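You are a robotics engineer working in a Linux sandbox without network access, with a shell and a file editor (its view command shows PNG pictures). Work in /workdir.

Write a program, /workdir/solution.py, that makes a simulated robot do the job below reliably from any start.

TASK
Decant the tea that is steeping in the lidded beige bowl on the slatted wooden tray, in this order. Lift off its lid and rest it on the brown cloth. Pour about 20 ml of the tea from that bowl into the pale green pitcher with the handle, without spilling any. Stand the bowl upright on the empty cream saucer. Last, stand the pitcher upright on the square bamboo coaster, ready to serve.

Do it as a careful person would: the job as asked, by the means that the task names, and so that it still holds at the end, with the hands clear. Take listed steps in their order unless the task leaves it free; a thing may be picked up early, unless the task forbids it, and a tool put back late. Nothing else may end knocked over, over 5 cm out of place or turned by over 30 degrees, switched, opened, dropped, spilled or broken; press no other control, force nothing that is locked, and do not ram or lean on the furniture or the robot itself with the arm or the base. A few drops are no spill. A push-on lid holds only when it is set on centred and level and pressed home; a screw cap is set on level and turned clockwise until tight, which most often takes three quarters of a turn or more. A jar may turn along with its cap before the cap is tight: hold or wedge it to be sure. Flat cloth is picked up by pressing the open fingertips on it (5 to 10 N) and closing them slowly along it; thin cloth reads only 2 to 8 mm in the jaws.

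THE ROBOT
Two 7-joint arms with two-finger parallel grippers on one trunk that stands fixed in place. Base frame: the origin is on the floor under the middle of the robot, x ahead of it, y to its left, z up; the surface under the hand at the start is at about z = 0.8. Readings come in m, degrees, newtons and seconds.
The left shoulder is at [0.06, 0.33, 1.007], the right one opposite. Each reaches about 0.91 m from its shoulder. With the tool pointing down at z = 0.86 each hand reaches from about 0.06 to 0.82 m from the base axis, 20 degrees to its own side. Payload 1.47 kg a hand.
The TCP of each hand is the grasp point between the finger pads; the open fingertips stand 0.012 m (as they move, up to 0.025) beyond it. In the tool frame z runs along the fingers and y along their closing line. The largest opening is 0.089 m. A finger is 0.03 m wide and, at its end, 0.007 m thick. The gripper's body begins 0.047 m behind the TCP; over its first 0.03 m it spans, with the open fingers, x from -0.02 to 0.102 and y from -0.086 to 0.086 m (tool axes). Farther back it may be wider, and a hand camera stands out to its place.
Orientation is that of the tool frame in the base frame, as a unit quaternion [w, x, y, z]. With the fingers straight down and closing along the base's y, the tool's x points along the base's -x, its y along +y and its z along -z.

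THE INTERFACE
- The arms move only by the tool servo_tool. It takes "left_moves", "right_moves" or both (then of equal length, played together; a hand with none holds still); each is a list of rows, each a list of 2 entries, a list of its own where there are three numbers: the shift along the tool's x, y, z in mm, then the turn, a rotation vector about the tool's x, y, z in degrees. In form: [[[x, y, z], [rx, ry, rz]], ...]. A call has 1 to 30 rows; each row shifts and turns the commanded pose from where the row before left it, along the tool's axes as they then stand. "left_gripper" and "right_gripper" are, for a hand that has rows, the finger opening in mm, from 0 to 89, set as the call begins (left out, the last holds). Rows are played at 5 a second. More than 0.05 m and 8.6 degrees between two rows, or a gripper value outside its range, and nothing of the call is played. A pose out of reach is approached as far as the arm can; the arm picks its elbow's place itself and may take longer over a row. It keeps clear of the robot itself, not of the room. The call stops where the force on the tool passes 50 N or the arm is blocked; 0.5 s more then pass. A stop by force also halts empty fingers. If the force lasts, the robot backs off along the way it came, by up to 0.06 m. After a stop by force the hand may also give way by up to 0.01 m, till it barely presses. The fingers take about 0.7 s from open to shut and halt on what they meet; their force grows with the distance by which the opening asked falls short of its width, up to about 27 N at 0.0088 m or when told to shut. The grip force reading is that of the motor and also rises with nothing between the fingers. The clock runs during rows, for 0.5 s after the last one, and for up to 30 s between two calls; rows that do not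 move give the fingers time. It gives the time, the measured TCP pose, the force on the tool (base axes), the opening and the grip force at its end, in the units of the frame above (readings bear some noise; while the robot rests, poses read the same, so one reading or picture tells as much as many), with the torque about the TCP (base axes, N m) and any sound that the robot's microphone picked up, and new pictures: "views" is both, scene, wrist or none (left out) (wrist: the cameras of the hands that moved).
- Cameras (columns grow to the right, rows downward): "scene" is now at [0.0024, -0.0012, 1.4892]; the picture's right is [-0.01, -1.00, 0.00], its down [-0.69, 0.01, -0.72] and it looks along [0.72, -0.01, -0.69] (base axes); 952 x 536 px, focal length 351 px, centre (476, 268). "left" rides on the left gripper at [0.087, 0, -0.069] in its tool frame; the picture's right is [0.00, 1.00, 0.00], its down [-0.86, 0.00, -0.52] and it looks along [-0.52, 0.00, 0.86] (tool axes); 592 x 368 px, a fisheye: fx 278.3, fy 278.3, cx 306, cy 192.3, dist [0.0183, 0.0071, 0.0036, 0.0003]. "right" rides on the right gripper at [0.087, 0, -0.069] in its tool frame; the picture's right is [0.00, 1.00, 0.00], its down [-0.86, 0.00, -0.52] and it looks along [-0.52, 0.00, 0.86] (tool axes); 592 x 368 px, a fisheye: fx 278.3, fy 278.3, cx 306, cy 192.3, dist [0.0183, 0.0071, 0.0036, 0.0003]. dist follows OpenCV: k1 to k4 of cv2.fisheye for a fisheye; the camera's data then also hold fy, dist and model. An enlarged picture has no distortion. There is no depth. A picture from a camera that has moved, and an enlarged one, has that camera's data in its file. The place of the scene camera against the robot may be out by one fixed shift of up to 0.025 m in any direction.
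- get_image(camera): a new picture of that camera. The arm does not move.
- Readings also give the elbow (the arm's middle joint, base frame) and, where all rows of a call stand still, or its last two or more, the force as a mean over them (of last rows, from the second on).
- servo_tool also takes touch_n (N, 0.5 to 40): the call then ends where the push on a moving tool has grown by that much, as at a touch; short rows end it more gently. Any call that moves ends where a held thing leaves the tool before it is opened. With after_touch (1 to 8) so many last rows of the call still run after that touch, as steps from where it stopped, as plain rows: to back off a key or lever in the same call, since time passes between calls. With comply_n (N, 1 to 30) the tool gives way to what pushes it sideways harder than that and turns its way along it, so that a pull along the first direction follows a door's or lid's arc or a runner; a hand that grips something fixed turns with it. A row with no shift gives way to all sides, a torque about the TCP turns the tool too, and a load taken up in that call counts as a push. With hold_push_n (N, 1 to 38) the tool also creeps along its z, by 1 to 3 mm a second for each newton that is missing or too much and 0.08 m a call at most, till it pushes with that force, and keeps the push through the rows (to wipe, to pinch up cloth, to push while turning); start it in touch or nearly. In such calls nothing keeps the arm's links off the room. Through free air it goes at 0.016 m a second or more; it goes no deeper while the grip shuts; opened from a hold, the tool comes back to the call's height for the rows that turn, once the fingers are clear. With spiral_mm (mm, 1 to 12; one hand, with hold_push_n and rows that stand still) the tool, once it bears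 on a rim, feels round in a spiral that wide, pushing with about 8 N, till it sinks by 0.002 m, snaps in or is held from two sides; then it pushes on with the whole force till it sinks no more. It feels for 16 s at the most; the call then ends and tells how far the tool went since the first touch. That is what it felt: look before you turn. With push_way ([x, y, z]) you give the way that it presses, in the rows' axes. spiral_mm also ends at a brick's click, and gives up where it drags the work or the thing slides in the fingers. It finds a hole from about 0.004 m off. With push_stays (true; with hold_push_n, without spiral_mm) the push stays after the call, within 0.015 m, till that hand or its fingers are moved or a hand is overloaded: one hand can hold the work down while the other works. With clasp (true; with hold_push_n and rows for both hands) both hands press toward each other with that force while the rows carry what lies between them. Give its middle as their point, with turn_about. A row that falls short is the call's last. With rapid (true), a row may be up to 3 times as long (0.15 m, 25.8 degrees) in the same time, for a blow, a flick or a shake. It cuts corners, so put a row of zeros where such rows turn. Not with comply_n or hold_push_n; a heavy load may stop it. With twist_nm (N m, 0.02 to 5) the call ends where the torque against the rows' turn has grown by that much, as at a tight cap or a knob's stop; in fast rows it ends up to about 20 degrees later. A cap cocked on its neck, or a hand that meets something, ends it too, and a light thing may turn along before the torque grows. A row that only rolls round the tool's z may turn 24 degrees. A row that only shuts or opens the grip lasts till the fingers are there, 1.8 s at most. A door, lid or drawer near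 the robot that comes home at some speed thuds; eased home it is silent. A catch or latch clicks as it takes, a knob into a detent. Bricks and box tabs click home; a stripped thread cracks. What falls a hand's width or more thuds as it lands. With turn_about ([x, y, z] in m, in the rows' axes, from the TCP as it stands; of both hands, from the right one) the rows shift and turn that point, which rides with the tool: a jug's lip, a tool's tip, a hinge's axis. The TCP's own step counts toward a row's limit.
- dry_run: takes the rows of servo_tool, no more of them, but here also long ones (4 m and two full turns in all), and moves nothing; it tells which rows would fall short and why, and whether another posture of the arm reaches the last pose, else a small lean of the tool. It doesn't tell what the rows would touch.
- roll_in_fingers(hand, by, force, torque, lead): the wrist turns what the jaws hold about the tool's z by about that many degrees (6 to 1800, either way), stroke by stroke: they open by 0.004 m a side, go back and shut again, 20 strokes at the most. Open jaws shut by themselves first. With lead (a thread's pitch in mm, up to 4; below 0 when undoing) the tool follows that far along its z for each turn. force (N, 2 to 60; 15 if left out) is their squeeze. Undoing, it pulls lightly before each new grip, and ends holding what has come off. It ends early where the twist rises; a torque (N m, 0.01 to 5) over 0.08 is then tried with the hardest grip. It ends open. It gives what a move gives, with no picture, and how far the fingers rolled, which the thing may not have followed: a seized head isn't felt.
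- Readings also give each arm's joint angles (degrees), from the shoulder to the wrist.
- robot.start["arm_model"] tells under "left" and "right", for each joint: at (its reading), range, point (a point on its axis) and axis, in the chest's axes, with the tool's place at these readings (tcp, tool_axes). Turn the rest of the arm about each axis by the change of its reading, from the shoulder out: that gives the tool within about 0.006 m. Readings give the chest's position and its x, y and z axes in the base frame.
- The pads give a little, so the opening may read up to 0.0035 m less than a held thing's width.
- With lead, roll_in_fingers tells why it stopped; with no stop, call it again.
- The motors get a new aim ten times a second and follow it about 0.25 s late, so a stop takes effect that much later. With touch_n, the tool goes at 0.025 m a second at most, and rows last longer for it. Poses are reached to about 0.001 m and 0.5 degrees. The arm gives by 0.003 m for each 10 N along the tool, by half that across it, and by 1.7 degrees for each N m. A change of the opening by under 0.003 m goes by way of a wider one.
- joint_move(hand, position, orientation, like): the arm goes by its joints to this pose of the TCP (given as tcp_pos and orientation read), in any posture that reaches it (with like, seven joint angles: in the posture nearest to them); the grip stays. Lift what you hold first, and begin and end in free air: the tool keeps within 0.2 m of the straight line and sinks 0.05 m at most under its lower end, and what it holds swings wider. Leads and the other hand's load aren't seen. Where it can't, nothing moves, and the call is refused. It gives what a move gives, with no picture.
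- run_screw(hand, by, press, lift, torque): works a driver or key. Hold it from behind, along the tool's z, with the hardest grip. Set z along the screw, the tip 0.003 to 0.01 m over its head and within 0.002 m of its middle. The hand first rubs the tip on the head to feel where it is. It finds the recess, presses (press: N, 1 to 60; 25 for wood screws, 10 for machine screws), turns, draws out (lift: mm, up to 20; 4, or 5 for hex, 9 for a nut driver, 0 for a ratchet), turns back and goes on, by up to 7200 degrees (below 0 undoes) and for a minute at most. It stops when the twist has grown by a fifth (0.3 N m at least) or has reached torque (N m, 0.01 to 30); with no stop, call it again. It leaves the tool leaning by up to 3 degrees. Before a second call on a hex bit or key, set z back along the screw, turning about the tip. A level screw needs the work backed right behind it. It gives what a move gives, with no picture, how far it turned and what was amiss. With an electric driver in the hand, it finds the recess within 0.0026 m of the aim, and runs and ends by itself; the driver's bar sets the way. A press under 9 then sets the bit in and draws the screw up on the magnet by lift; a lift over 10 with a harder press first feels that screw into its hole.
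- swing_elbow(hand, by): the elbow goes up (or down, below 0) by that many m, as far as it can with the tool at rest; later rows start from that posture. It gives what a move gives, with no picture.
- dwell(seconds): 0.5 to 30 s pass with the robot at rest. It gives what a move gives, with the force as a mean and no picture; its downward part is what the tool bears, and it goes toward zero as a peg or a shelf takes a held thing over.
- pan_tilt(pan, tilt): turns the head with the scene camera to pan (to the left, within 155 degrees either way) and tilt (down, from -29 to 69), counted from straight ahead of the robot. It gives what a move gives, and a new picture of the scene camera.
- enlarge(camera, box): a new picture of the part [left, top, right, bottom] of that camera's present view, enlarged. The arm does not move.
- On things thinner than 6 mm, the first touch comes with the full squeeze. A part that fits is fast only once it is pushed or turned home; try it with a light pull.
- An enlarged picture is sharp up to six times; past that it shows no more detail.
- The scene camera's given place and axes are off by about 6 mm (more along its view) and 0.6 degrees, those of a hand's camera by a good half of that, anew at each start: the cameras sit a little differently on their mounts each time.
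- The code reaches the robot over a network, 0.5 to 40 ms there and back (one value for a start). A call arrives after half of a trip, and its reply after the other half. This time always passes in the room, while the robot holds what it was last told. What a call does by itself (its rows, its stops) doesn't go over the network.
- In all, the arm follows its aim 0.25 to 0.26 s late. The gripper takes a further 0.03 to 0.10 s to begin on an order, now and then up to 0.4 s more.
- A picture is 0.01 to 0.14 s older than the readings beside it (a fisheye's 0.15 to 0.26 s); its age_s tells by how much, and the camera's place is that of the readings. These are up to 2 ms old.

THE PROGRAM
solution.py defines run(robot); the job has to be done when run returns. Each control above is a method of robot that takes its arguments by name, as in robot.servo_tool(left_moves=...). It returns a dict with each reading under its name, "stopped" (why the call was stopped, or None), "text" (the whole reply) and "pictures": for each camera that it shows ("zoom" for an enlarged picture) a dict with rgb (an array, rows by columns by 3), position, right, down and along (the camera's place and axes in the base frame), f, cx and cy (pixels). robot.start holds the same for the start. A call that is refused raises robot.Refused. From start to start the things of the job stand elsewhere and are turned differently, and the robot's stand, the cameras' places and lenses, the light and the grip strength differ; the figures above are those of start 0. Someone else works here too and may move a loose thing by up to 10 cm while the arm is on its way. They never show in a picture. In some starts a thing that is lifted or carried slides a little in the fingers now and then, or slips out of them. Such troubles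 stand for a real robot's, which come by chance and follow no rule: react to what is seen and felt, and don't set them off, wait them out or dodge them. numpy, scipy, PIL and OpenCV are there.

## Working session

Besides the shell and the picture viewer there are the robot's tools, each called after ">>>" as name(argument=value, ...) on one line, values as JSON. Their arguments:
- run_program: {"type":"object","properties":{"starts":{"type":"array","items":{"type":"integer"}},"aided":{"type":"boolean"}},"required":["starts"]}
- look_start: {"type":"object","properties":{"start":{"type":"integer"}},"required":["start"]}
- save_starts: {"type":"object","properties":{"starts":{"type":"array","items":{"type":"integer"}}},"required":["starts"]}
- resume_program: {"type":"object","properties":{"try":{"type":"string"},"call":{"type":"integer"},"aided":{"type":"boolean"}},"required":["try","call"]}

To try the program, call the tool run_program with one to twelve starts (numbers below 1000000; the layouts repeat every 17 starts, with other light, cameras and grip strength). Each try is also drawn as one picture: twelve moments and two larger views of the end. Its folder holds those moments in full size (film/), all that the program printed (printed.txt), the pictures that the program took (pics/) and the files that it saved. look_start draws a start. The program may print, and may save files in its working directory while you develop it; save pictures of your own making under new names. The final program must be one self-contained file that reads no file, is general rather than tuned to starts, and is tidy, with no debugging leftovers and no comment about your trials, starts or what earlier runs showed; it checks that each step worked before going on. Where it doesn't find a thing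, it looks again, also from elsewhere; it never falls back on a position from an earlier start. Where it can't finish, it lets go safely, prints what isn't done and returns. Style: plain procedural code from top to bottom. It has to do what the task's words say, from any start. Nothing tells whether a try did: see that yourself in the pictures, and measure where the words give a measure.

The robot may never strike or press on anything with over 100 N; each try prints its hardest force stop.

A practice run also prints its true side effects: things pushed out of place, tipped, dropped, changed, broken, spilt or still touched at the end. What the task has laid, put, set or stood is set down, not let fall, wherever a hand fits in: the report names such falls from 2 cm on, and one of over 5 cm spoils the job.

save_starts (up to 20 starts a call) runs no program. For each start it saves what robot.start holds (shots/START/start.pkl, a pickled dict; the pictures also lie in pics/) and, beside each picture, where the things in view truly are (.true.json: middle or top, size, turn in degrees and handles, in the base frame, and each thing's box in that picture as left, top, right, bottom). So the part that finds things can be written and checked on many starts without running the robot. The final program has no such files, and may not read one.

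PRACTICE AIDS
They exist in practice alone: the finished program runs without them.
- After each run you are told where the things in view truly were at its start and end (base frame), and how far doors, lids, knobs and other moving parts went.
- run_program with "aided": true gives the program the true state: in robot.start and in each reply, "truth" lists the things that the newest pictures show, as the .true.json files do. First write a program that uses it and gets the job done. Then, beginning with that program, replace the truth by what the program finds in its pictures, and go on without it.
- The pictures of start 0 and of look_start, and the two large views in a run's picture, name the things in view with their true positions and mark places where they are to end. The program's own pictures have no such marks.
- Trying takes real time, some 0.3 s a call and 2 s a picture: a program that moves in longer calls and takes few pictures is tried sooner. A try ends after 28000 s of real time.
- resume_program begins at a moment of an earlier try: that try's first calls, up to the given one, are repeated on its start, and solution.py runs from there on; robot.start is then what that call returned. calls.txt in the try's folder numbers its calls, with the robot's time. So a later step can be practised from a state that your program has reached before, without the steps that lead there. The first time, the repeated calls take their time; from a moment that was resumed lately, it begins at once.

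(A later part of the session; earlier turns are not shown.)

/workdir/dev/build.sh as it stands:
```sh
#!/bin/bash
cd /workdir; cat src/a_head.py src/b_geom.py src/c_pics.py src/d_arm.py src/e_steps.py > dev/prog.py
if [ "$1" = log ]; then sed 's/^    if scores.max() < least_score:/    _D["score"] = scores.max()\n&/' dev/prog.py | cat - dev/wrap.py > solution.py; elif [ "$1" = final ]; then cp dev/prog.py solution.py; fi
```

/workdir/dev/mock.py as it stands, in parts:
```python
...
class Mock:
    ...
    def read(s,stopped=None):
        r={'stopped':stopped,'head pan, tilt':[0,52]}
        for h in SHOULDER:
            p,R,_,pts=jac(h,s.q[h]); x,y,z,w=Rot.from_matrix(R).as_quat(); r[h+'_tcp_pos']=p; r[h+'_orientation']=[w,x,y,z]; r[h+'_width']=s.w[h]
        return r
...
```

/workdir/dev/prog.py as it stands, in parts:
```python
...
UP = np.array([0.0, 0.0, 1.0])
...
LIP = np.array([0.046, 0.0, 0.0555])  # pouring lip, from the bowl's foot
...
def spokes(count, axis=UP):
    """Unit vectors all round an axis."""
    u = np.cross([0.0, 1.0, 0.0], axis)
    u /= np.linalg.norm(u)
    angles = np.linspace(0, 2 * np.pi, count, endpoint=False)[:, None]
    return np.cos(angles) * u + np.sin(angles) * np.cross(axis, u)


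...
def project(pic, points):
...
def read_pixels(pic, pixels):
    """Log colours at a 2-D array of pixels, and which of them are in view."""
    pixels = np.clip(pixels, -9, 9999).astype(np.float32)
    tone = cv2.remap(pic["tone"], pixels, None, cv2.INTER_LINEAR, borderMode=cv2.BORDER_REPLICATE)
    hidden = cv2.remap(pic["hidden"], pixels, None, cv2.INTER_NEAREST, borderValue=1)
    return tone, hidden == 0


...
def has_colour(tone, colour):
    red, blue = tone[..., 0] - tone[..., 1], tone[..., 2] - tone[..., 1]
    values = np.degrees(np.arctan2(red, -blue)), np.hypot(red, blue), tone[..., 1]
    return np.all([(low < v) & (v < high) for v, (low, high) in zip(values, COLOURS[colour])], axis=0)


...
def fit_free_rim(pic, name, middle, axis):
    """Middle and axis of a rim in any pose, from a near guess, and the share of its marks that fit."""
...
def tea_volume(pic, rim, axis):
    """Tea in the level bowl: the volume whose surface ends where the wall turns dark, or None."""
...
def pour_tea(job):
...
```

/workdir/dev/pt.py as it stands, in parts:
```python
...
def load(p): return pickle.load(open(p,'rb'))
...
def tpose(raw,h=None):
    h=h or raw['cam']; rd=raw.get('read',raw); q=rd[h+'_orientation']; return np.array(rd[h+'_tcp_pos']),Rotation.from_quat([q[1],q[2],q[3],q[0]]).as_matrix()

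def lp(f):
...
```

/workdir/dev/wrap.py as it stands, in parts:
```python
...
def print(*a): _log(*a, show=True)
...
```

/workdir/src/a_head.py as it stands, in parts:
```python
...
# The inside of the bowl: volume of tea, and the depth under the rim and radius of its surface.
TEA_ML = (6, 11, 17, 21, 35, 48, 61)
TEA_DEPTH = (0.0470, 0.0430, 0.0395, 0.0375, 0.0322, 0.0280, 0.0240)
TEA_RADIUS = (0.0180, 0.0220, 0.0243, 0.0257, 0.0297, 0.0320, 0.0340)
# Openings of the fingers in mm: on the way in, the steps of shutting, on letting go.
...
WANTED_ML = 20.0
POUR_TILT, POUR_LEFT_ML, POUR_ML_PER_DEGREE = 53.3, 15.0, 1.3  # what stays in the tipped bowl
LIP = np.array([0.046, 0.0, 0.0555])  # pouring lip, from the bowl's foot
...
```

```bash
cd /workdir; cat > dev/t12.py <<'E'
exec(open('/workdir/dev/pt.py').read())
W={'018_start40':[138.6,121.5,112.1],'019_start34':[140.4,128.8,120.2,107,104.9],'019_start35':[141.3,120,112.5,103.7],'017_start34':[0]*3,'017_start35':[0]*3}
ims=[]
for run,ws in W.items():
    fs=[f for f in sorted(glob.glob('runs/'+run+'/*pour_tea.pkl')) if load(f).get('model')!='fisheye']
    for f,w in zip(fs,ws):
        pic,z=lp(f); pic['hidden']*=0; p,R=tpose(z); L=z['job']['load']['right']; up=R@L['axes'][:,2]
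        rim,up,q=fit_free_rim(pic,'bowl',p+R@L['foot']+LIP[2]*up,up)
        best=(0,)
        for d in np.arange(0.028,0.05,0.00025):
            radii=np.arange(0.012,0.034,0.0001)[:,None,None]
            for y in np.arange(-0.0015,0.0016,0.0005):
                i,o=(read_pixels(pic,project(pic,rim-d*up+y*R[:,1]+(radii+s)*spokes(60)))[0] for s in(-0.0003,0.0003))
                c=(np.clip(o[...,1]-i[...,1],0,0.2)*has_colour(o,'wall')).mean(1)
                if c.max()>best[0]: best=(c.max(),d,radii[c.argmax(),0,0],y)
        print(f[5:19],'g %.1f'%(w-104.6),'old',tea_volume(pic,rim,up),'c %.3f depth %.1f r %.1f y %.1f'%(best[0],*np.array(best[1:])*1000),'tilt %.1f'%np.degrees(up@np.cross(R[:,1],UP)))
        if run[:3]=='019':
            im=z['rgb'].copy()
            for u in project(pic,rim-best[1]*up+best[3]*R[:,1]+best[2]*spokes(30)): cv2.circle(im,tuple(np.round(u).astype(int).tolist()),1,(255,0,0),-1)
            ims.append(im[170:470,145:445])
while len(ims)%5: ims.append(ims[0]*0)
cv2.imwrite('dev/m.png',np.vstack([np.hstack(ims[i:i+5]) for i in range(0,len(ims),5)])[...,::-1])
E
python3 dev/t12.py
```

```text
018_start40/23 g 34.0 old 36.75 c 0.142 depth 30.0 r 29.7 y 0.0 tilt -0.6
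018_start40/30 g 16.9 old 23.75 c 0.152 depth 35.5 r 26.3 y 0.0 tilt -1.5
018_start40/36 g 7.5 old 16.0 c 0.149 depth 39.8 r 23.9 y 0.5 tilt -1.0
019_start34/14 g 35.8 old 37.0 c 0.132 depth 30.3 r 29.7 y 0.0 tilt -0.3
019_start34/19 g 24.2 old 28.75 c 0.113 depth 34.5 r 27.9 y 0.5 tilt -0.2
019_start34/24 g 15.6 old 20.5 c 0.119 depth 39.3 r 25.9 y 0.0 tilt 0.2
019_start34/29 g 2.4 old None c 0.025 depth 41.5 r 13.3 y 1.5 tilt 0.5
019_start34/34 g 0.3 old None c 0.020 depth 28.5 r 31.2 y 0.5 tilt 0.4
019_start35/14 g 36.7 old 37.0 c 0.122 depth 30.3 r 29.7 y 0.0 tilt -0.4
019_start35/19 g 15.4 old 23.0 c 0.102 depth 38.0 r 26.3 y 0.0 tilt 0.1
019_start35/24 g 7.9 old 13.75 c 0.135 depth 42.3 r 23.3 y 0.5 tilt 0.2
019_start35/29 g -0.9 old None c 0.019 depth 28.0 r 29.8 y -1.0 tilt 0.3
017_start34/14 g -104.6 old 37.0 c 0.128 depth 29.8 r 29.5 y 0.5 tilt -0.2
017_start34/20 g -104.6 old 24.0 c 0.120 depth 35.8 r 26.2 y 0.5 tilt -0.5
017_start34/26 g -104.6 old 15.25 c 0.128 depth 40.5 r 23.7 y 0.5 tilt 0.1
017_start35/14 g -104.6 old 37.75 c 0.124 depth 30.5 r 29.8 y 0.0 tilt -0.2
017_start35/20 g -104.6 old 24.5 c 0.127 depth 36.5 r 26.8 y 0.5 tilt 0.0
017_start35/26 g -104.6 old 15.25 c 0.123 depth 42.0 r 23.9 y 0.0 tilt 0.1
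```

View /workdir/dev/m.png

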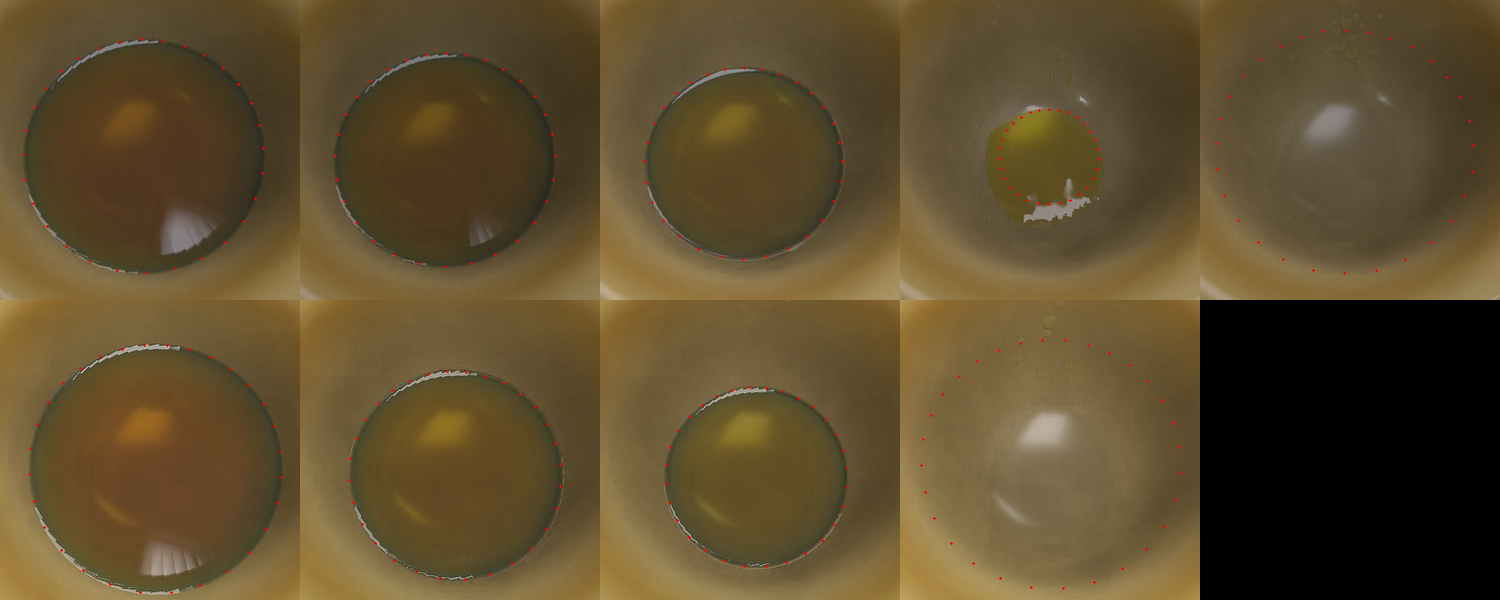

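```bash
cd /workdir; python3 - <<'E'
def sub(f,a,b,n=1):
    s=open(f).read(); assert s.count(a)>=1,(f,a); open(f,'w').write(s.replace(a,b))
f='src/a_head.py'
sub(f,'TEA_ML = (6, 11, 17, 21, 35, 48, 61)','TEA_ML = (4, 8, 15, 24, 35, 48, 61)')
sub(f,'(0.0470, 0.0430, 0.0395, 0.0375, 0.0322, 0.0280, 0.0240)','(0.0437, 0.0414, 0.0381, 0.0342, 0.0302, 0.0258, 0.0217)')
sub(f,'(0.0180, 0.0220, 0.0243, 0.0257, 0.0297, 0.0320, 0.0340)','(0.0215, 0.0237, 0.0260, 0.0279, 0.0297, 0.0313, 0.0326)')
sub(f,'53.3, 15.0, 1.3','52.3, 15.0, 1.55')
E
python3 dev/t12.py | cut -c1-40; dev/build.sh log
```

```text
018_start40/23 g 34.0 old 35.25 c 0.142 
018_start40/30 g 16.9 old 18.0 c 0.152 d
018_start40/36 g 7.5 old 9.25 c 0.149 de
019_start34/14 g 35.8 old 34.75 c 0.132 
019_start34/19 g 24.2 old 23.5 c 0.113 d
019_start34/24 g 15.6 old 14.0 c 0.119 d
019_start34/29 g 2.4 old None c 0.025 de
019_start34/34 g 0.3 old None c 0.020 de
019_start35/14 g 36.7 old 35.0 c 0.122 d
019_start35/19 g 15.4 old 16.0 c 0.102 d
019_start35/24 g 7.9 old 7.0 c 0.135 dep
019_start35/29 g -0.9 old None c 0.019 d
017_start34/14 g -104.6 old 34.75 c 0.12
017_start34/20 g -104.6 old 17.75 c 0.12
017_start34/26 g -104.6 old 8.25 c 0.128
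017_start35/14 g -104.6 old 35.75 c 0.12
017_start35/20 g -104.6 old 18.25 c 0.12
017_start35/26 g -104.6 old 8.25 c 0.123
```

>>> run_program(starts=[36,37,38,39,41,42,43,44], aided=true)

```text
start 36: the program ran to its end; ended at 173 s after 91 calls; force stops 0; side effects: none; picture: runs/020_start36/film.png
truly, at the start (base frame, m): gaiwan lid middle [0.674, -0.177, 0.909], turned -90.0 degrees; tea cloth middle [0.563, 0.282, 0.803]; gaiwan bowl middle [0.674, -0.177, 0.878], turned -90.0 degrees; tea pitcher middle [0.258, 0.004, 0.837], turned 138.0 degrees; gaiwan saucer middle [0.756, -0.153, 0.857], turned -90.0 degrees; bamboo coaster middle [0.442, -0.126, 0.804], turned 131.0 degrees; third tassel lock tip middle [0.536, -0.176, 0.842], turned to 0.1 degrees (shut -80.0, open 80.0); second tassel lock tip middle [0.537, -0.169, 0.843], turned to 0.1 degrees (shut -80.0, open 80.0); fourth tassel lock tip middle [0.538, -0.184, 0.842], turned to 0.0 degrees (shut -80.0, open 80.0); first tassel lock tip middle [0.535, -0.161, 0.841], turned to 1.1 degrees (shut -80.0, open 80.0); fifth tassel lock tip middle [0.538, -0.191, 0.84], turned to 0.0 degrees (shut -80.0, open 80.0); third tassel lock middle [0.568, -0.182, 0.858], turned to -0.1 degrees (shut -80.0, open 80.0); fourth tassel lock middle [0.568, -0.187, 0.858], turned to -0.1 degrees (shut -80.0, open 80.0); fifth tassel lock middle [0.568, -0.191, 0.857], turned to -0.1 degrees (shut -80.0, open 80.0); first tassel lock middle [0.569, -0.173, 0.857], turned to -0.1 degrees (shut -80.0, open 80.0); tassel middle [0.595, -0.189, 0.858], turned to 0.0 degrees (shut -70.0, open 70.0)
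truly, at the end (base frame, m): gaiwan lid middle [0.562, 0.285, 0.816], turned -53.0 degrees; tea cloth middle [0.563, 0.282, 0.803]; gaiwan bowl middle [0.751, -0.154, 0.882], turned -91.0 degrees; tea pitcher middle [0.431, -0.115, 0.841], turned 129.0 degrees; gaiwan saucer middle [0.752, -0.15, 0.857], turned -84.0 degrees; bamboo coaster middle [0.442, -0.126, 0.804], turned 131.0 degrees; fifth tassel lock middle [0.568, -0.191, 0.857], turned to -0.3 degrees (shut -80.0, open 80.0); fourth tassel lock middle [0.568, -0.187, 0.858], turned to -0.4 degrees (shut -80.0, open 80.0); third tassel lock middle [0.568, -0.182, 0.858], turned to -0.3 degrees (shut -80.0, open 80.0); tea scale tare button middle [0.502, 0.515, 0.819], slid to -0.0 (shut 0.0, open 0.002); second tassel lock middle [0.569, -0.178, 0.858], turned to -0.3 degrees (shut -80.0, open 80.0); tassel middle [0.595, -0.189, 0.858], turned to 0.2 degrees (shut -70.0, open 70.0); first tassel lock middle [0.569, -0.173, 0.857], turned to -0.3 degrees (shut -80.0, open 80.0); fifth tassel lock tip middle [0.538, -0.191, 0.841], turned to -0.0 degrees (shut -80.0, open 80.0); fourth tassel lock tip middle [0.538, -0.184, 0.842], turned to -0.0 degrees (shut -80.0, open 80.0); tea spoon middle [0.56, 0.43, 0.807], turned -4.0 degrees
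truly, parts that move: third tassel lock tip turns from -80 (shut) to 80 (open) degrees: 0.1 at the start, 0.1 to 0.2 on the way, 0.2 at the end; second tassel lock tip turns from -80 (shut) to 80 (open) degrees: 0.1 at the start, 0.1 to 0.2 on the way, 0.2 at the end; fourth tassel lock tip turns from -80 (shut) to 80 (open) degrees: 0 at the start, 0 to 0 on the way, -0 at the end; first tassel lock tip turns from -80 (shut) to 80 (open) degrees: 1.1 at the start, 1.1 to 1.3 on the way, 1.3 at the end; fifth tassel lock tip turns from -80 (shut) to 80 (open) degrees: 0 at the start, 0 to 0 on the way, -0 at the end; third tassel lock turns from -80 (shut) to 80 (open) degrees: -0.1 at the start, -0.3 to -0.1 on the way, -0.3 at the end; fourth tassel lock turns from -80 (shut) to 80 (open) degrees: -0.1 at the start, -0.4 to -0.1 on the way, -0.4 at the end; fifth tassel lock turns from -80 (shut) to 80 (open) degrees: -0.1 at the start, -0.3 to -0.1 on the way, -0.3 at the end
108 Poured 19 ml.
173 The tea is decanted and ready to serve.

start 37: the program ran to its end; ended at 167 s after 91 calls; force stops 0; side effects: none; picture: runs/020_start37/film.png
truly, at the start (base frame, m): gaiwan lid middle [0.674, -0.177, 0.909], turned -90.0 degrees; tea cloth middle [0.563, 0.282, 0.803]; gaiwan bowl middle [0.674, -0.177, 0.878], turned -90.0 degrees; tea pitcher middle [0.404, 0.03, 0.837], turned -91.0 degrees; gaiwan saucer middle [0.756, -0.153, 0.857], turned -90.0 degrees; bamboo coaster middle [0.469, -0.311, 0.804], turned -2.0 degrees; fourth tassel lock middle [0.568, -0.187, 0.858], turned to -0.1 degrees (shut -80.0, open 80.0); fifth tassel lock middle [0.568, -0.191, 0.857], turned to -0.1 degrees (shut -80.0, open 80.0); third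 tassel lock middle [0.568, -0.182, 0.858], turned to -0.1 degrees (shut -80.0, open 80.0); second tassel lock middle [0.569, -0.178, 0.858], turned to -0.1 degrees (shut -80.0, open 80.0); first tassel lock middle [0.569, -0.173, 0.857], turned to -0.1 degrees (shut -80.0, open 80.0); fourth tassel lock tip middle [0.538, -0.184, 0.842], turned to 0.0 degrees (shut -80.0, open 80.0); third tassel lock tip middle [0.536, -0.176, 0.842], turned to 0.1 degrees (shut -80.0, open 80.0); fifth tassel lock tip middle [0.538, -0.191, 0.84], turned to 0.0 degrees (shut -80.0, open 80.0); second tassel lock tip middle [0.537, -0.169, 0.843], turned to 0.1 degrees (shut -80.0, open 80.0); first tassel lock tip middle [0.535, -0.161, 0.841], turned to 1.1 degrees (shut -80.0, open 80.0)
truly, at the end (base frame, m): gaiwan lid middle [0.564, 0.284, 0.816], turned -53.0 degrees; tea cloth middle [0.563, 0.282, 0.803]; gaiwan bowl middle [0.753, -0.154, 0.882], turned -91.0 degrees; tea pitcher middle [0.472, -0.323, 0.841], turned -91.0 degrees; gaiwan saucer middle [0.752, -0.151, 0.857], turned -85.0 degrees; bamboo coaster middle [0.469, -0.311, 0.804], turned -2.0 degrees; fifth tassel lock middle [0.568, -0.191, 0.857], turned to -0.3 degrees (shut -80.0, open 80.0); fourth tassel lock middle [0.568, -0.187, 0.858], turned to -0.4 degrees (shut -80.0, open 80.0); third tassel lock middle [0.568, -0.182, 0.858], turned to -0.4 degrees (shut -80.0, open 80.0); tea scale tare button middle [0.502, 0.515, 0.819], slid to -0.0 (shut 0.0, open 0.002); second tassel lock middle [0.569, -0.178, 0.858], turned to -0.3 degrees (shut -80.0, open 80.0); tassel middle [0.595, -0.189, 0.858], turned to 0.2 degrees (shut -70.0, open 70.0); first tassel lock middle [0.569, -0.173, 0.857],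 turned to -0.3 degrees (shut -80.0, open 80.0); fifth tassel lock tip middle [0.538, -0.191, 0.841], turned to -0.0 degrees (shut -80.0, open 80.0); fourth tassel lock tip middle [0.538, -0.184, 0.842], turned to -0.0 degrees (shut -80.0, open 80.0); tea spoon middle [0.56, 0.43, 0.807], turned -4.0 degrees
truly, parts that move: fourth tassel lock turns from -80 (shut) to 80 (open) degrees: -0.1 at the start, -0.4 to -0.1 on the way, -0.4 at the end; fifth tassel lock turns from -80 (shut) to 80 (open) degrees: -0.1 at the start, -0.3 to -0.1 on the way, -0.3 at the end; third tassel lock turns from -80 (shut) to 80 (open) degrees: -0.1 at the start, -0.4 to -0.1 on the way, -0.4 at the end; second tassel lock turns from -80 (shut) to 80 (open) degrees: -0.1 at the start, -0.3 to -0.1 on the way, -0.3 at the end; first tassel lock turns from -80 (shut) to 80 (open) degrees: -0.1 at the start, -0.3 to -0.1 on the way, -0.3 at the end; fourth tassel lock tip turns from -80 (shut) to 80 (open) degrees: 0 at the start, 0 to 0 on the way, -0 at the end; third tassel lock tip turns from -80 (shut) to 80 (open) degrees: 0.1 at the start, 0.1 to 0.2 on the way, 0.2 at the end; fifth tassel lock tip turns from -80 (shut) to 80 (open) degrees: 0 at the start, 0 to 0 on the way, -0 at the end
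94 SLID bowl [6.0, 0.0, 13.0] [11.0, -1.0, 15.0] 50
104 Poured 19 ml.
111 SLID bowl [10.0, 0.0, 15.0] [14.0, 0.0, 16.0] 30
167 The tea is decanted and ready to serve.

start 38: the program ran to its end; ended at 170 s after 89 calls; force stops 0; side effects: none; picture: runs/020_start38/film.png
truly, at the start (base frame, m): gaiwan lid middle [0.674, -0.227, 0.909], turned -90.0 degrees; tea cloth middle [0.563, 0.232, 0.803]; gaiwan bowl middle [0.674, -0.227, 0.878], turned -90.0 degrees; tea pitcher middle [0.291, 0.133, 0.837], turned -107.0 degrees; gaiwan saucer middle [0.756, -0.203, 0.857], turned -90.0 degrees; bamboo coaster middle [0.426, -0.178, 0.804], turned 30.0 degrees; tea cup middle [0.61, -0.055, 0.866], turned -90.0 degrees
truly, at the end (base frame, m): gaiwan lid middle [0.563, 0.233, 0.816], turned -51.0 degrees; tea cloth middle [0.563, 0.232, 0.803]; gaiwan bowl middle [0.755, -0.203, 0.882], turned -101.0 degrees; tea pitcher middle [0.43, -0.19, 0.841], turned -72.0 degrees; gaiwan saucer middle [0.756, -0.203, 0.857], turned -90.0 degrees; bamboo coaster middle [0.426, -0.178, 0.804], turned 30.0 degrees; fifth tassel lock middle [0.568, -0.241, 0.857], turned to -0.3 degrees (shut -80.0, open 80.0); fourth tassel lock middle [0.568, -0.237, 0.858], turned to -0.3 degrees (shut -80.0, open 80.0); third tassel lock middle [0.568, -0.232, 0.858], turned to -0.3 degrees (shut -80.0, open 80.0); second tassel lock middle [0.569, -0.228, 0.858], turned to -0.3 degrees (shut -80.0, open 80.0); tassel middle [0.595, -0.239, 0.858], turned to 0.1 degrees (shut -70.0, open 70.0); first tassel lock middle [0.569, -0.223, 0.857], turned to -0.3 degrees (shut -80.0, open 80.0); fifth tassel lock tip middle [0.538, -0.241, 0.841], turned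 to -0.0 degrees (shut -80.0, open 80.0); fourth tassel lock tip middle [0.538, -0.234, 0.842], turned to -0.0 degrees (shut -80.0, open 80.0); tea scale tare button middle [0.502, 0.465, 0.819], slid to -0.0 (shut 0.0, open 0.002); third tassel lock tip middle [0.536, -0.226, 0.842], turned to 0.2 degrees (shut -80.0, open 80.0)
truly, parts that move: tea scale tare button slides from 0 (shut) to 2 (open) mm: -0 at the start, -0 to -0 on the way, -0 at the end; fifth tassel lock turns from -80 (shut) to 80 (open) degrees: -0.1 at the start, -0.3 to -0.1 on the way, -0.3 at the end; fourth tassel lock turns from -80 (shut) to 80 (open) degrees: -0.1 at the start, -0.3 to -0.1 on the way, -0.3 at the end; third tassel lock turns from -80 (shut) to 80 (open) degrees: -0.1 at the start, -0.3 to -0.1 on the way, -0.3 at the end; second tassel lock turns from -80 (shut) to 80 (open) degrees: -0.1 at the start, -0.3 to -0.1 on the way, -0.3 at the end; tassel turns from -70 (shut) to 70 (open) degrees: 0 at the start, 0 to 0.1 on the way, 0.1 at the end; first tassel lock turns from -80 (shut) to 80 (open) degrees: -0.1 at the start, -0.3 to -0.1 on the way, -0.3 at the end; fifth tassel lock tip turns from -80 (shut) to 80 (open) degrees: 0 at the start, 0 to 0 on the way, -0 at the end
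106 Poured 22 ml.
170 The tea is decanted and ready to serve.

start 39: the program ran to its end; ended at 166 s after 89 calls; force stops 0; side effects: none; picture: runs/020_start39/film.png
truly, at the start (base frame, m): gaiwan lid middle [0.674, -0.177, 0.909], turned -90.0 degrees; tea cloth middle [0.563, 0.282, 0.803]; gaiwan bowl middle [0.674, -0.177, 0.878], turned -90.0 degrees; tea pitcher middle [0.458, -0.267, 0.837], turned 177.0 degrees; gaiwan saucer middle [0.756, -0.153, 0.857], turned -90.0 degrees; bamboo coaster middle [0.273, -0.329, 0.804], turned -156.0 degrees; tea cup middle [0.61, -0.005, 0.866], turned -90.0 degrees; first tassel lock tip middle [0.535, -0.161, 0.841], turned to 1.1 degrees (shut -80.0, open 80.0); fifth tassel lock tip middle [0.538, -0.191, 0.84], turned to 0.0 degrees (shut -80.0, open 80.0); fourth tassel lock tip middle [0.538, -0.184, 0.842], turned to 0.0 degrees (shut -80.0, open 80.0); third tassel lock tip middle [0.536, -0.176, 0.842], turned to 0.1 degrees (shut -80.0, open 80.0); fifth tassel lock middle [0.568, -0.191, 0.857], turned to -0.1 degrees (shut -80.0, open 80.0); fourth tassel lock middle [0.568, -0.187, 0.858], turned to -0.1 degrees (shut -80.0, open 80.0); third tassel lock middle [0.568, -0.182, 0.858], turned to -0.1 degrees (shut -80.0, open 80.0); second tassel lock tip middle [0.537, -0.169, 0.843], turned to 0.1 degrees (shut -80.0, open 80.0); second tassel lock middle [0.569, -0.178, 0.858], turned to -0.1 degrees (shut -80.0, open 80.0)
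truly, at the end (base frame, m): gaiwan lid middle [0.563, 0.282, 0.816], turned -52.0 degrees; tea cloth middle [0.563, 0.282, 0.803]; gaiwan bowl middle [0.755, -0.153, 0.882], turned -90.0 degrees; tea pitcher middle [0.273, -0.318, 0.841], turned 103.0 degrees; gaiwan saucer middle [0.754, -0.151, 0.857], turned -84.0 degrees; bamboo coaster middle [0.273, -0.329, 0.804], turned -156.0 degrees; fifth tassel lock middle [0.568, -0.191, 0.857], turned to -0.4 degrees (shut -80.0, open 80.0); fourth tassel lock middle [0.568, -0.187, 0.858], turned to -0.5 degrees (shut -80.0, open 80.0); tea scale tare button middle [0.502, 0.515, 0.819], slid to -0.0 (shut 0.0, open 0.002); third tassel lock middle [0.568, -0.182, 0.858], turned to -0.5 degrees (shut -80.0, open 80.0); second tassel lock middle [0.569, -0.178, 0.858], turned to -0.5 degrees (shut -80.0, open 80.0); tassel middle [0.595, -0.189, 0.858], turned to 0.3 degrees (shut -70.0, open 70.0); first tassel lock middle [0.569, -0.173, 0.857], turned to -0.4 degrees (shut -80.0, open 80.0); fifth tassel lock tip middle [0.538, -0.191, 0.841], turned to -0.0 degrees (shut -80.0, open 80.0); fourth tassel lock tip middle [0.538, -0.184, 0.842], turned to -0.0 degrees (shut -80.0, open 80.0); tea spoon middle [0.56, 0.43, 0.807], turned -4.0 degrees
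truly, parts that move: first tassel lock tip turns from -80 (shut) to 80 (open) degrees: 1.1 at the start, 1.1 to 1.3 on the way, 1.3 at the end; fifth tassel lock tip turns from -80 (shut) to 80 (open) degrees: 0 at the start, 0 to 0 on the way, -0 at the end; fourth tassel lock tip turns from -80 (shut) to 80 (open) degrees: 0 at the start, 0 to 0 on the way, -0 at the end; third tassel lock tip turns from -80 (shut) to 80 (open) degrees: 0.1 at the start, 0.1 to 0.2 on the way, 0.2 at the end; fifth tassel lock turns from -80 (shut) to 80 (open) degrees: -0.1 at the start, -0.4 to -0.1 on the way, -0.4 at the end; fourth tassel lock turns from -80 (shut) to 80 (open) degrees: -0.1 at the start, -0.5 to -0.1 on the way, -0.5 at the end; third tassel lock turns from -80 (shut) to 80 (open) degrees: -0.1 at the start, -0.5 to -0.1 on the way, -0.5 at the end; second tassel lock tip turns from -80 (shut) to 80 (open) degrees: 0.1 at the start, 0.1 to 0.2 on the way, 0.2 at the end
104 Poured 21 ml.
108 SLID bowl [4.0, 0.0, 13.0] [7.0, 0.0, 14.0] 2
150 SLID pitcher [-13.0, 0.0, 24.0] [-13.0, 0.0, 27.0] 1
166 The tea is decanted and ready to serve.

start 41: the program ran to its end; ended at 170 s after 95 calls; force stops 0; side effects: none; picture: runs/020_start41/film.png
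truly, at the start (base frame, m): gaiwan lid middle [0.674, -0.177, 0.909], turned -90.0 degrees; tea cloth middle [0.563, 0.282, 0.803]; gaiwan bowl middle [0.674, -0.177, 0.878], turned -90.0 degrees; tea pitcher middle [0.298, 0.06, 0.837], turned -86.0 degrees; gaiwan saucer middle [0.756, -0.153, 0.857], turned -90.0 degrees; bamboo coaster middle [0.341, -0.099, 0.804], turned -152.0 degrees; third tassel lock tip middle [0.536, -0.176, 0.842], turned to 0.1 degrees (shut -80.0, open 80.0); second tassel lock tip middle [0.537, -0.169, 0.843], turned to 0.1 degrees (shut -80.0, open 80.0); fourth tassel lock tip middle [0.538, -0.184, 0.842], turned to 0.0 degrees (shut -80.0, open 80.0); first tassel lock tip middle [0.535, -0.161, 0.841], turned to 1.1 degrees (shut -80.0, open 80.0); fifth tassel lock tip middle [0.538, -0.191, 0.84], turned to 0.0 degrees (shut -80.0, open 80.0); tea cup middle [0.61, -0.005, 0.866], turned -90.0 degrees; third tassel lock middle [0.568, -0.182, 0.858], turned to -0.1 degrees (shut -80.0, open 80.0); fourth tassel lock middle [0.568, -0.187, 0.858], turned to -0.1 degrees (shut -80.0, open 80.0); fifth tassel lock middle [0.568, -0.191, 0.857], turned to -0.1 degrees (shut -80.0, open 80.0); second tassel lock middle [0.569, -0.178, 0.858], turned to -0.1 degrees (shut -80.0, open 80.0)
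truly, at the end (base frame, m): gaiwan lid middle [0.561, 0.282, 0.816], turned -52.0 degrees; tea cloth middle [0.563, 0.282, 0.803]; gaiwan bowl middle [0.753, -0.157, 0.882], turned -96.0 degrees; tea pitcher middle [0.351, -0.11, 0.841], turned -54.0 degrees; gaiwan saucer middle [0.755, -0.153, 0.857], turned -90.0 degrees; bamboo coaster middle [0.341, -0.099, 0.804], turned -152.0 degrees; fifth tassel lock middle [0.568, -0.191, 0.857], turned to -0.4 degrees (shut -80.0, open 80.0); fourth tassel lock middle [0.568, -0.187, 0.858], turned to -0.4 degrees (shut -80.0, open 80.0); third tassel lock middle [0.568, -0.182, 0.858], turned to -0.4 degrees (shut -80.0, open 80.0); tea scale tare button middle [0.502, 0.515, 0.819], slid to -0.0 (shut 0.0, open 0.002); second tassel lock middle [0.569, -0.178, 0.858], turned to -0.4 degrees (shut -80.0, open 80.0); tassel middle [0.595, -0.189, 0.858], turned to 0.2 degrees (shut -70.0, open 70.0); first tassel lock middle [0.569, -0.173, 0.857], turned to -0.4 degrees (shut -80.0, open 80.0); fifth tassel lock tip middle [0.538, -0.191, 0.841], turned to -0.0 degrees (shut -80.0, open 80.0); fourth tassel lock tip middle [0.538, -0.184, 0.842], turned to -0.0 degrees (shut -80.0, open 80.0); tea spoon middle [0.56, 0.43, 0.807], turned -4.0 degrees
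truly, parts that move: third tassel lock tip turns from -80 (shut) to 80 (open) degrees: 0.1 at the start, 0.1 to 0.2 on the way, 0.2 at the end; second tassel lock tip turns from -80 (shut) to 80 (open) degrees: 0.1 at the start, 0.1 to 0.2 on the way, 0.2 at the end; fourth tassel lock tip turns from -80 (shut) to 80 (open) degrees: 0 at the start, 0 to 0 on the way, -0 at the end; first tassel lock tip turns from -80 (shut) to 80 (open) degrees: 1.1 at the start, 1.1 to 1.3 on the way, 1.3 at the end; fifth tassel lock tip turns from -80 (shut) to 80 (open) degrees: 0 at the start, 0 to 0 on the way, -0 at the end; third tassel lock turns from -80 (shut) to 80 (open) degrees: -0.1 at the start, -0.4 to -0.1 on the way, -0.4 at the end; fourth tassel lock turns from -80 (shut) to 80 (open) degrees: -0.1 at the start, -0.4 to -0.1 on the way, -0.4 at the end; fifth tassel lock turns from -80 (shut) to 80 (open) degrees: -0.1 at the start, -0.4 to -0.1 on the way, -0.4 at the end
83 SLID bowl [4.0, 1.0, 15.0] [7.0, 0.0, 15.0] 3
107 Poured 19 ml.
112 SLID bowl [8.0, 0.0, 15.0] [11.0, 0.0, 16.0] 2
114 SLID bowl [11.0, 0.0, 16.0] [17.0, 0.0, 17.0] 32
170 The tea is decanted and ready to serve.

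start 42: the program ran to its end; ended at 167 s after 89 calls; force stops 0; side effects: none; picture: runs/020_start42/film.png
truly, at the start (base frame, m): gaiwan lid middle [0.724, -0.226, 0.909], turned -90.0 degrees; tea cloth middle [0.613, 0.232, 0.803]; gaiwan bowl middle [0.724, -0.226, 0.878], turned -90.0 degrees; tea pitcher middle [0.34, -0.031, 0.837], turned 138.0 degrees; gaiwan saucer middle [0.806, -0.202, 0.857], turned -90.0 degrees; bamboo coaster middle [0.438, -0.292, 0.804], turned 92.0 degrees; tea cup middle [0.66, -0.055, 0.866], turned -90.0 degrees; first tassel lock tip middle [0.585, -0.211, 0.841], turned to 1.1 degrees (shut -80.0, open 80.0); second tassel lock tip middle [0.587, -0.219, 0.843], turned to 0.1 degrees (shut -80.0, open 80.0); third tassel lock tip middle [0.586, -0.226, 0.842], turned to 0.1 degrees (shut -80.0, open 80.0); fourth tassel lock tip middle [0.589, -0.233, 0.842], turned to 0.0 degrees (shut -80.0, open 80.0); green leaf middle [0.731, -0.023, 0.851], turned -90.0 degrees; first tassel lock middle [0.619, -0.223, 0.857], turned to -0.1 degrees (shut -80.0, open 80.0); second tassel lock middle [0.619, -0.227, 0.858], turned to -0.1 degrees (shut -80.0, open 80.0); tea cup middle [0.685, -0.161, 0.866], turned -90.0 degrees; third tassel lock middle [0.618, -0.232, 0.858], turned to -0.1 degrees (shut -80.0, open 80.0)
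truly, at the end (base frame, m): gaiwan lid middle [0.615, 0.231, 0.816], turned -54.0 degrees; tea cloth middle [0.613, 0.232, 0.803]; gaiwan bowl middle [0.803, -0.204, 0.882], turned -98.0 degrees; tea pitcher middle [0.443, -0.278, 0.841], turned 79.0 degrees; gaiwan saucer middle [0.804, -0.201, 0.857], turned -86.0 degrees; bamboo coaster middle [0.438, -0.292, 0.804], turned 92.0 degrees; fifth tassel lock middle [0.618, -0.241, 0.857], turned to -0.3 degrees (shut -80.0, open 80.0); fourth tassel lock middle [0.618, -0.237, 0.858], turned to -0.4 degrees (shut -80.0, open 80.0); tea scale tare button middle [0.552, 0.465, 0.819], slid to -0.0 (shut 0.0, open 0.002); third tassel lock middle [0.618, -0.232, 0.858], turned to -0.4 degrees (shut -80.0, open 80.0); second tassel lock middle [0.619, -0.227, 0.858], turned to -0.4 degrees (shut -80.0, open 80.0); fifth tassel lock tip middle [0.588, -0.241, 0.841], turned to -0.0 degrees (shut -80.0, open 80.0); fourth tassel lock tip middle [0.588, -0.233, 0.842], turned to -0.0 degrees (shut -80.0, open 80.0); first tassel lock middle [0.619, -0.223, 0.857], turned to -0.3 degrees (shut -80.0, open 80.0); third tassel lock tip middle [0.586, -0.226, 0.842], turned to 0.2 degrees (shut -80.0, open 80.0); tassel middle [0.645, -0.239, 0.858], turned to 0.2 degrees (shut -70.0, open 70.0)
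truly, parts that move: first tassel lock tip turns from -80 (shut) to 80 (open) degrees: 1.1 at the start, 1.1 to 1.3 on the way, 1.3 at the end; second tassel lock tip turns from -80 (shut) to 80 (open) degrees: 0.1 at the start, 0.1 to 0.2 on the way, 0.2 at the end; third tassel lock tip turns from -80 (shut) to 80 (open) degrees: 0.1 at the start, 0.1 to 0.2 on the way, 0.2 at the end; fourth tassel lock tip turns from -80 (shut) to 80 (open) degrees: 0 at the start, 0 to 0 on the way, -0 at the end; first tassel lock turns from -80 (shut) to 80 (open) degrees: -0.1 at the start, -0.3 to -0.1 on the way, -0.3 at the end; second tassel lock turns from -80 (shut) to 80 (open) degrees: -0.1 at the start, -0.4 to -0.1 on the way, -0.4 at the end; third tassel lock turns from -80 (shut) to 80 (open) degrees: -0.1 at the start, -0.4 to -0.1 on the way, -0.4 at the end; tea scale tare button slides from 0 (shut) to 2 (open) mm: -0 at the start, -0 to -0 on the way, -0 at the end
102 Poured 20 ml.
167 The tea is decanted and ready to serve.

start 43: the program ran to its end; ended at 169 s after 106 calls; force stops 0; side effects: gaiwan tipped; spilled 2 ml, and the words allow no drop; gaiwan was dropped, not set down; picture: runs/020_start43/film.png
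truly, at the start (base frame, m): gaiwan lid middle [0.724, -0.226, 0.909], turned -90.0 degrees; tea cloth middle [0.613, 0.232, 0.803]; gaiwan bowl middle [0.724, -0.226, 0.878], turned -90.0 degrees; tea pitcher middle [0.424, -0.274, 0.837], turned 88.0 degrees; gaiwan saucer middle [0.806, -0.202, 0.857], turned -90.0 degrees; bamboo coaster middle [0.421, -0.574, 0.804], turned -130.0 degrees; tea cup middle [0.66, -0.055, 0.866], turned -90.0 degrees; first tassel lock tip middle [0.585, -0.211, 0.841], turned to 1.1 degrees (shut -80.0, open 80.0); second tassel lock tip middle [0.587, -0.219, 0.843], turned to 0.1 degrees (shut -80.0, open 80.0); third tassel lock tip middle [0.586, -0.226, 0.842], turned to 0.1 degrees (shut -80.0, open 80.0); fourth tassel lock tip middle [0.589, -0.233, 0.842], turned to 0.0 degrees (shut -80.0, open 80.0); first tassel lock middle [0.619, -0.223, 0.857], turned to -0.1 degrees (shut -80.0, open 80.0); fifth tassel lock tip middle [0.588, -0.241, 0.84], turned to 0.0 degrees (shut -80.0, open 80.0); second tassel lock middle [0.619, -0.227, 0.858], turned to -0.1 degrees (shut -80.0, open 80.0); third tassel lock middle [0.618, -0.232, 0.858], turned to -0.1 degrees (shut -80.0, open 80.0); tea cup middle [0.685, -0.161, 0.866], turned -90.0 degrees
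truly, at the end (base frame, m): gaiwan lid middle [0.613, 0.235, 0.816], turned -55.0 degrees; tea cloth middle [0.613, 0.232, 0.803]; gaiwan bowl middle [0.798, -0.208, 0.884], turned -79.0 degrees; tea pitcher middle [0.424, -0.274, 0.837], turned 88.0 degrees; gaiwan saucer middle [0.806, -0.202, 0.857], turned -90.0 degrees; bamboo coaster middle [0.421, -0.574, 0.804], turned -130.0 degrees; fifth tassel lock middle [0.618, -0.241, 0.857], turned to -0.4 degrees (shut -80.0, open 80.0); fourth tassel lock middle [0.618, -0.237, 0.858], turned to -0.5 degrees (shut -80.0, open 80.0); tea scale tare button middle [0.552, 0.465, 0.819], slid to -0.0 (shut 0.0, open 0.002); third tassel lock middle [0.618, -0.232, 0.858], turned to -0.5 degrees (shut -80.0, open 80.0); second tassel lock middle [0.619, -0.227, 0.858], turned to -0.4 degrees (shut -80.0, open 80.0); fifth tassel lock tip middle [0.588, -0.241, 0.841], turned to -0.0 degrees (shut -80.0, open 80.0); fourth tassel lock tip middle [0.588, -0.233, 0.842], turned to -0.0 degrees (shut -80.0, open 80.0); first tassel lock middle [0.619, -0.223, 0.857], turned to -0.4 degrees (shut -80.0, open 80.0); third tassel lock tip middle [0.586, -0.226, 0.842], turned to 0.2 degrees (shut -80.0, open 80.0); tassel middle [0.645, -0.239, 0.858], turned to 0.2 degrees (shut -70.0, open 70.0)
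truly, parts that move: first tassel lock tip turns from -80 (shut) to 80 (open) degrees: 1.1 at the start, 1.1 to 1.2 on the way, 1.2 at the end; second tassel lock tip turns from -80 (shut) to 80 (open) degrees: 0.1 at the start, 0.1 to 0.2 on the way, 0.2 at the end; third tassel lock tip turns from -80 (shut) to 80 (open) degrees: 0.1 at the start, 0.1 to 0.2 on the way, 0.2 at the end; fourth tassel lock tip turns from -80 (shut) to 80 (open) degrees: 0 at the start, 0 to 0 on the way, -0 at the end; first tassel lock turns from -80 (shut) to 80 (open) degrees: -0.1 at the start, -0.4 to -0.1 on the way, -0.4 at the end; fifth tassel lock tip turns from -80 (shut) to 80 (open) degrees: 0 at the start, 0 to 0 on the way, -0 at the end; second tassel lock turns from -80 (shut) to 80 (open) degrees: -0.1 at the start, -0.4 to -0.1 on the way, -0.4 at the end; third tassel lock turns from -80 (shut) to 80 (open) degrees: -0.1 at the start, -0.5 to -0.1 on the way, -0.5 at the end
106 Poured 19 ml.
111 SLID bowl [10.0, -1.0, 13.0] [16.0, 1.0, 14.0] 1
116 SLID bowl [16.0, 0.0, 14.0] [19.0, 0.0, 15.0] 2
116 stand_bowl: the bowl is not in the fingers
136 stand_bowl: can't see the bowl
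150 stand_bowl: can't see the bowl
166 stand_bowl: can't see the bowl
169 Not done: bowl on the saucer, pitcher on the coaster.

start 44: the program ran to its end; ended at 166 s after 89 calls; force stops 0; side effects: none; picture: runs/020_start44/film.png
truly, at the start (base frame, m): gaiwan lid middle [0.674, -0.227, 0.909], turned -90.0 degrees; tea cloth middle [0.563, 0.232, 0.803]; gaiwan bowl middle [0.674, -0.227, 0.878], turned -90.0 degrees; tea pitcher middle [0.392, 0.028, 0.837], turned -98.0 degrees; gaiwan saucer middle [0.756, -0.203, 0.857], turned -90.0 degrees; bamboo coaster middle [0.472, -0.278, 0.804], turned 43.0 degrees; tea cup middle [0.61, -0.055, 0.866], turned -90.0 degrees; third tassel lock tip middle [0.536, -0.226, 0.842], turned to 0.1 degrees (shut -80.0, open 80.0); second tassel lock tip middle [0.537, -0.219, 0.843], turned to 0.1 degrees (shut -80.0, open 80.0); first tassel lock tip middle [0.535, -0.211, 0.841], turned to 1.1 degrees (shut -80.0, open 80.0); fourth tassel lock tip middle [0.538, -0.234, 0.842], turned to 0.0 degrees (shut -80.0, open 80.0); fifth tassel lock tip middle [0.538, -0.241, 0.84], turned to 0.0 degrees (shut -80.0, open 80.0); third tassel lock middle [0.568, -0.232, 0.858], turned to -0.1 degrees (shut -80.0, open 80.0); second tassel lock middle [0.569, -0.228, 0.858], turned to -0.1 degrees (shut -80.0, open 80.0); first tassel lock middle [0.569, -0.223, 0.857], turned to -0.1 degrees (shut -80.0, open 80.0); fifth tassel lock middle [0.568, -0.241, 0.857], turned to -0.1 degrees (shut -80.0, open 80.0)
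truly, at the end (base frame, m): gaiwan lid middle [0.56, 0.232, 0.816], turned -53.0 degrees; tea cloth middle [0.563, 0.232, 0.803]; gaiwan bowl middle [0.752, -0.204, 0.882], turned -99.0 degrees; tea pitcher middle [0.473, -0.291, 0.841], turned -86.0 degrees; gaiwan saucer middle [0.752, -0.201, 0.857], turned -87.0 degrees; bamboo coaster middle [0.472, -0.278, 0.804], turned 43.0 degrees; fifth tassel lock middle [0.568, -0.241, 0.857], turned to -0.3 degrees (shut -80.0, open 80.0); fourth tassel lock middle [0.568, -0.237, 0.858], turned to -0.3 degrees (shut -80.0, open 80.0); third tassel lock middle [0.568, -0.232, 0.858], turned to -0.3 degrees (shut -80.0, open 80.0); second tassel lock middle [0.569, -0.228, 0.858], turned to -0.3 degrees (shut -80.0, open 80.0); tassel middle [0.595, -0.239, 0.858], turned to 0.1 degrees (shut -70.0, open 70.0); first tassel lock middle [0.569, -0.223, 0.857], turned to -0.3 degrees (shut -80.0, open 80.0); fifth tassel lock tip middle [0.538, -0.241, 0.841], turned to -0.0 degrees (shut -80.0, open 80.0); tea scale tare button middle [0.502, 0.465, 0.819], slid to -0.0 (shut 0.0, open 0.002); fourth tassel lock tip middle [0.538, -0.234, 0.842], turned to -0.0 degrees (shut -80.0, open 80.0); third tassel lock tip middle [0.536, -0.226, 0.842], turned to 0.2 degrees (shut -80.0, open 80.0)
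truly, parts that move: third tassel lock tip turns from -80 (shut) to 80 (open) degrees: 0.1 at the start, 0.1 to 0.2 on the way, 0.2 at the end; second tassel lock tip turns from -80 (shut) to 80 (open) degrees: 0.1 at the start, 0.1 to 0.2 on the way, 0.2 at the end; first tassel lock tip turns from -80 (shut) to 80 (open) degrees: 1.1 at the start, 1.1 to 1.3 on the way, 1.3 at the end; fourth tassel lock tip turns from -80 (shut) to 80 (open) degrees: 0 at the start, 0 to 0 on the way, -0 at the end; fifth tassel lock tip turns from -80 (shut) to 80 (open) degrees: 0 at the start, 0 to 0 on the way, -0 at the end; third tassel lock turns from -80 (shut) to 80 (open) degrees: -0.1 at the start, -0.3 to -0.1 on the way, -0.3 at the end; second tassel lock turns from -80 (shut) to 80 (open) degrees: -0.1 at the start, -0.3 to -0.1 on the way, -0.3 at the end; first tassel lock turns from -80 (shut) to 80 (open) degrees: -0.1 at the start, -0.3 to -0.1 on the way, -0.3 at the end
90 SLID bowl [7.0, 0.0, 14.0] [13.0, -1.0, 16.0] 43
103 Poured 18 ml.
122 MOVED saucer [0.756, -0.203, 0.857] [0.752, -0.202, 0.857] 0
149 SLID pitcher [-13.0, 0.0, 24.0] [-12.0, 1.0, 28.0] 1
166 The tea is decanted and ready to serve.
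```

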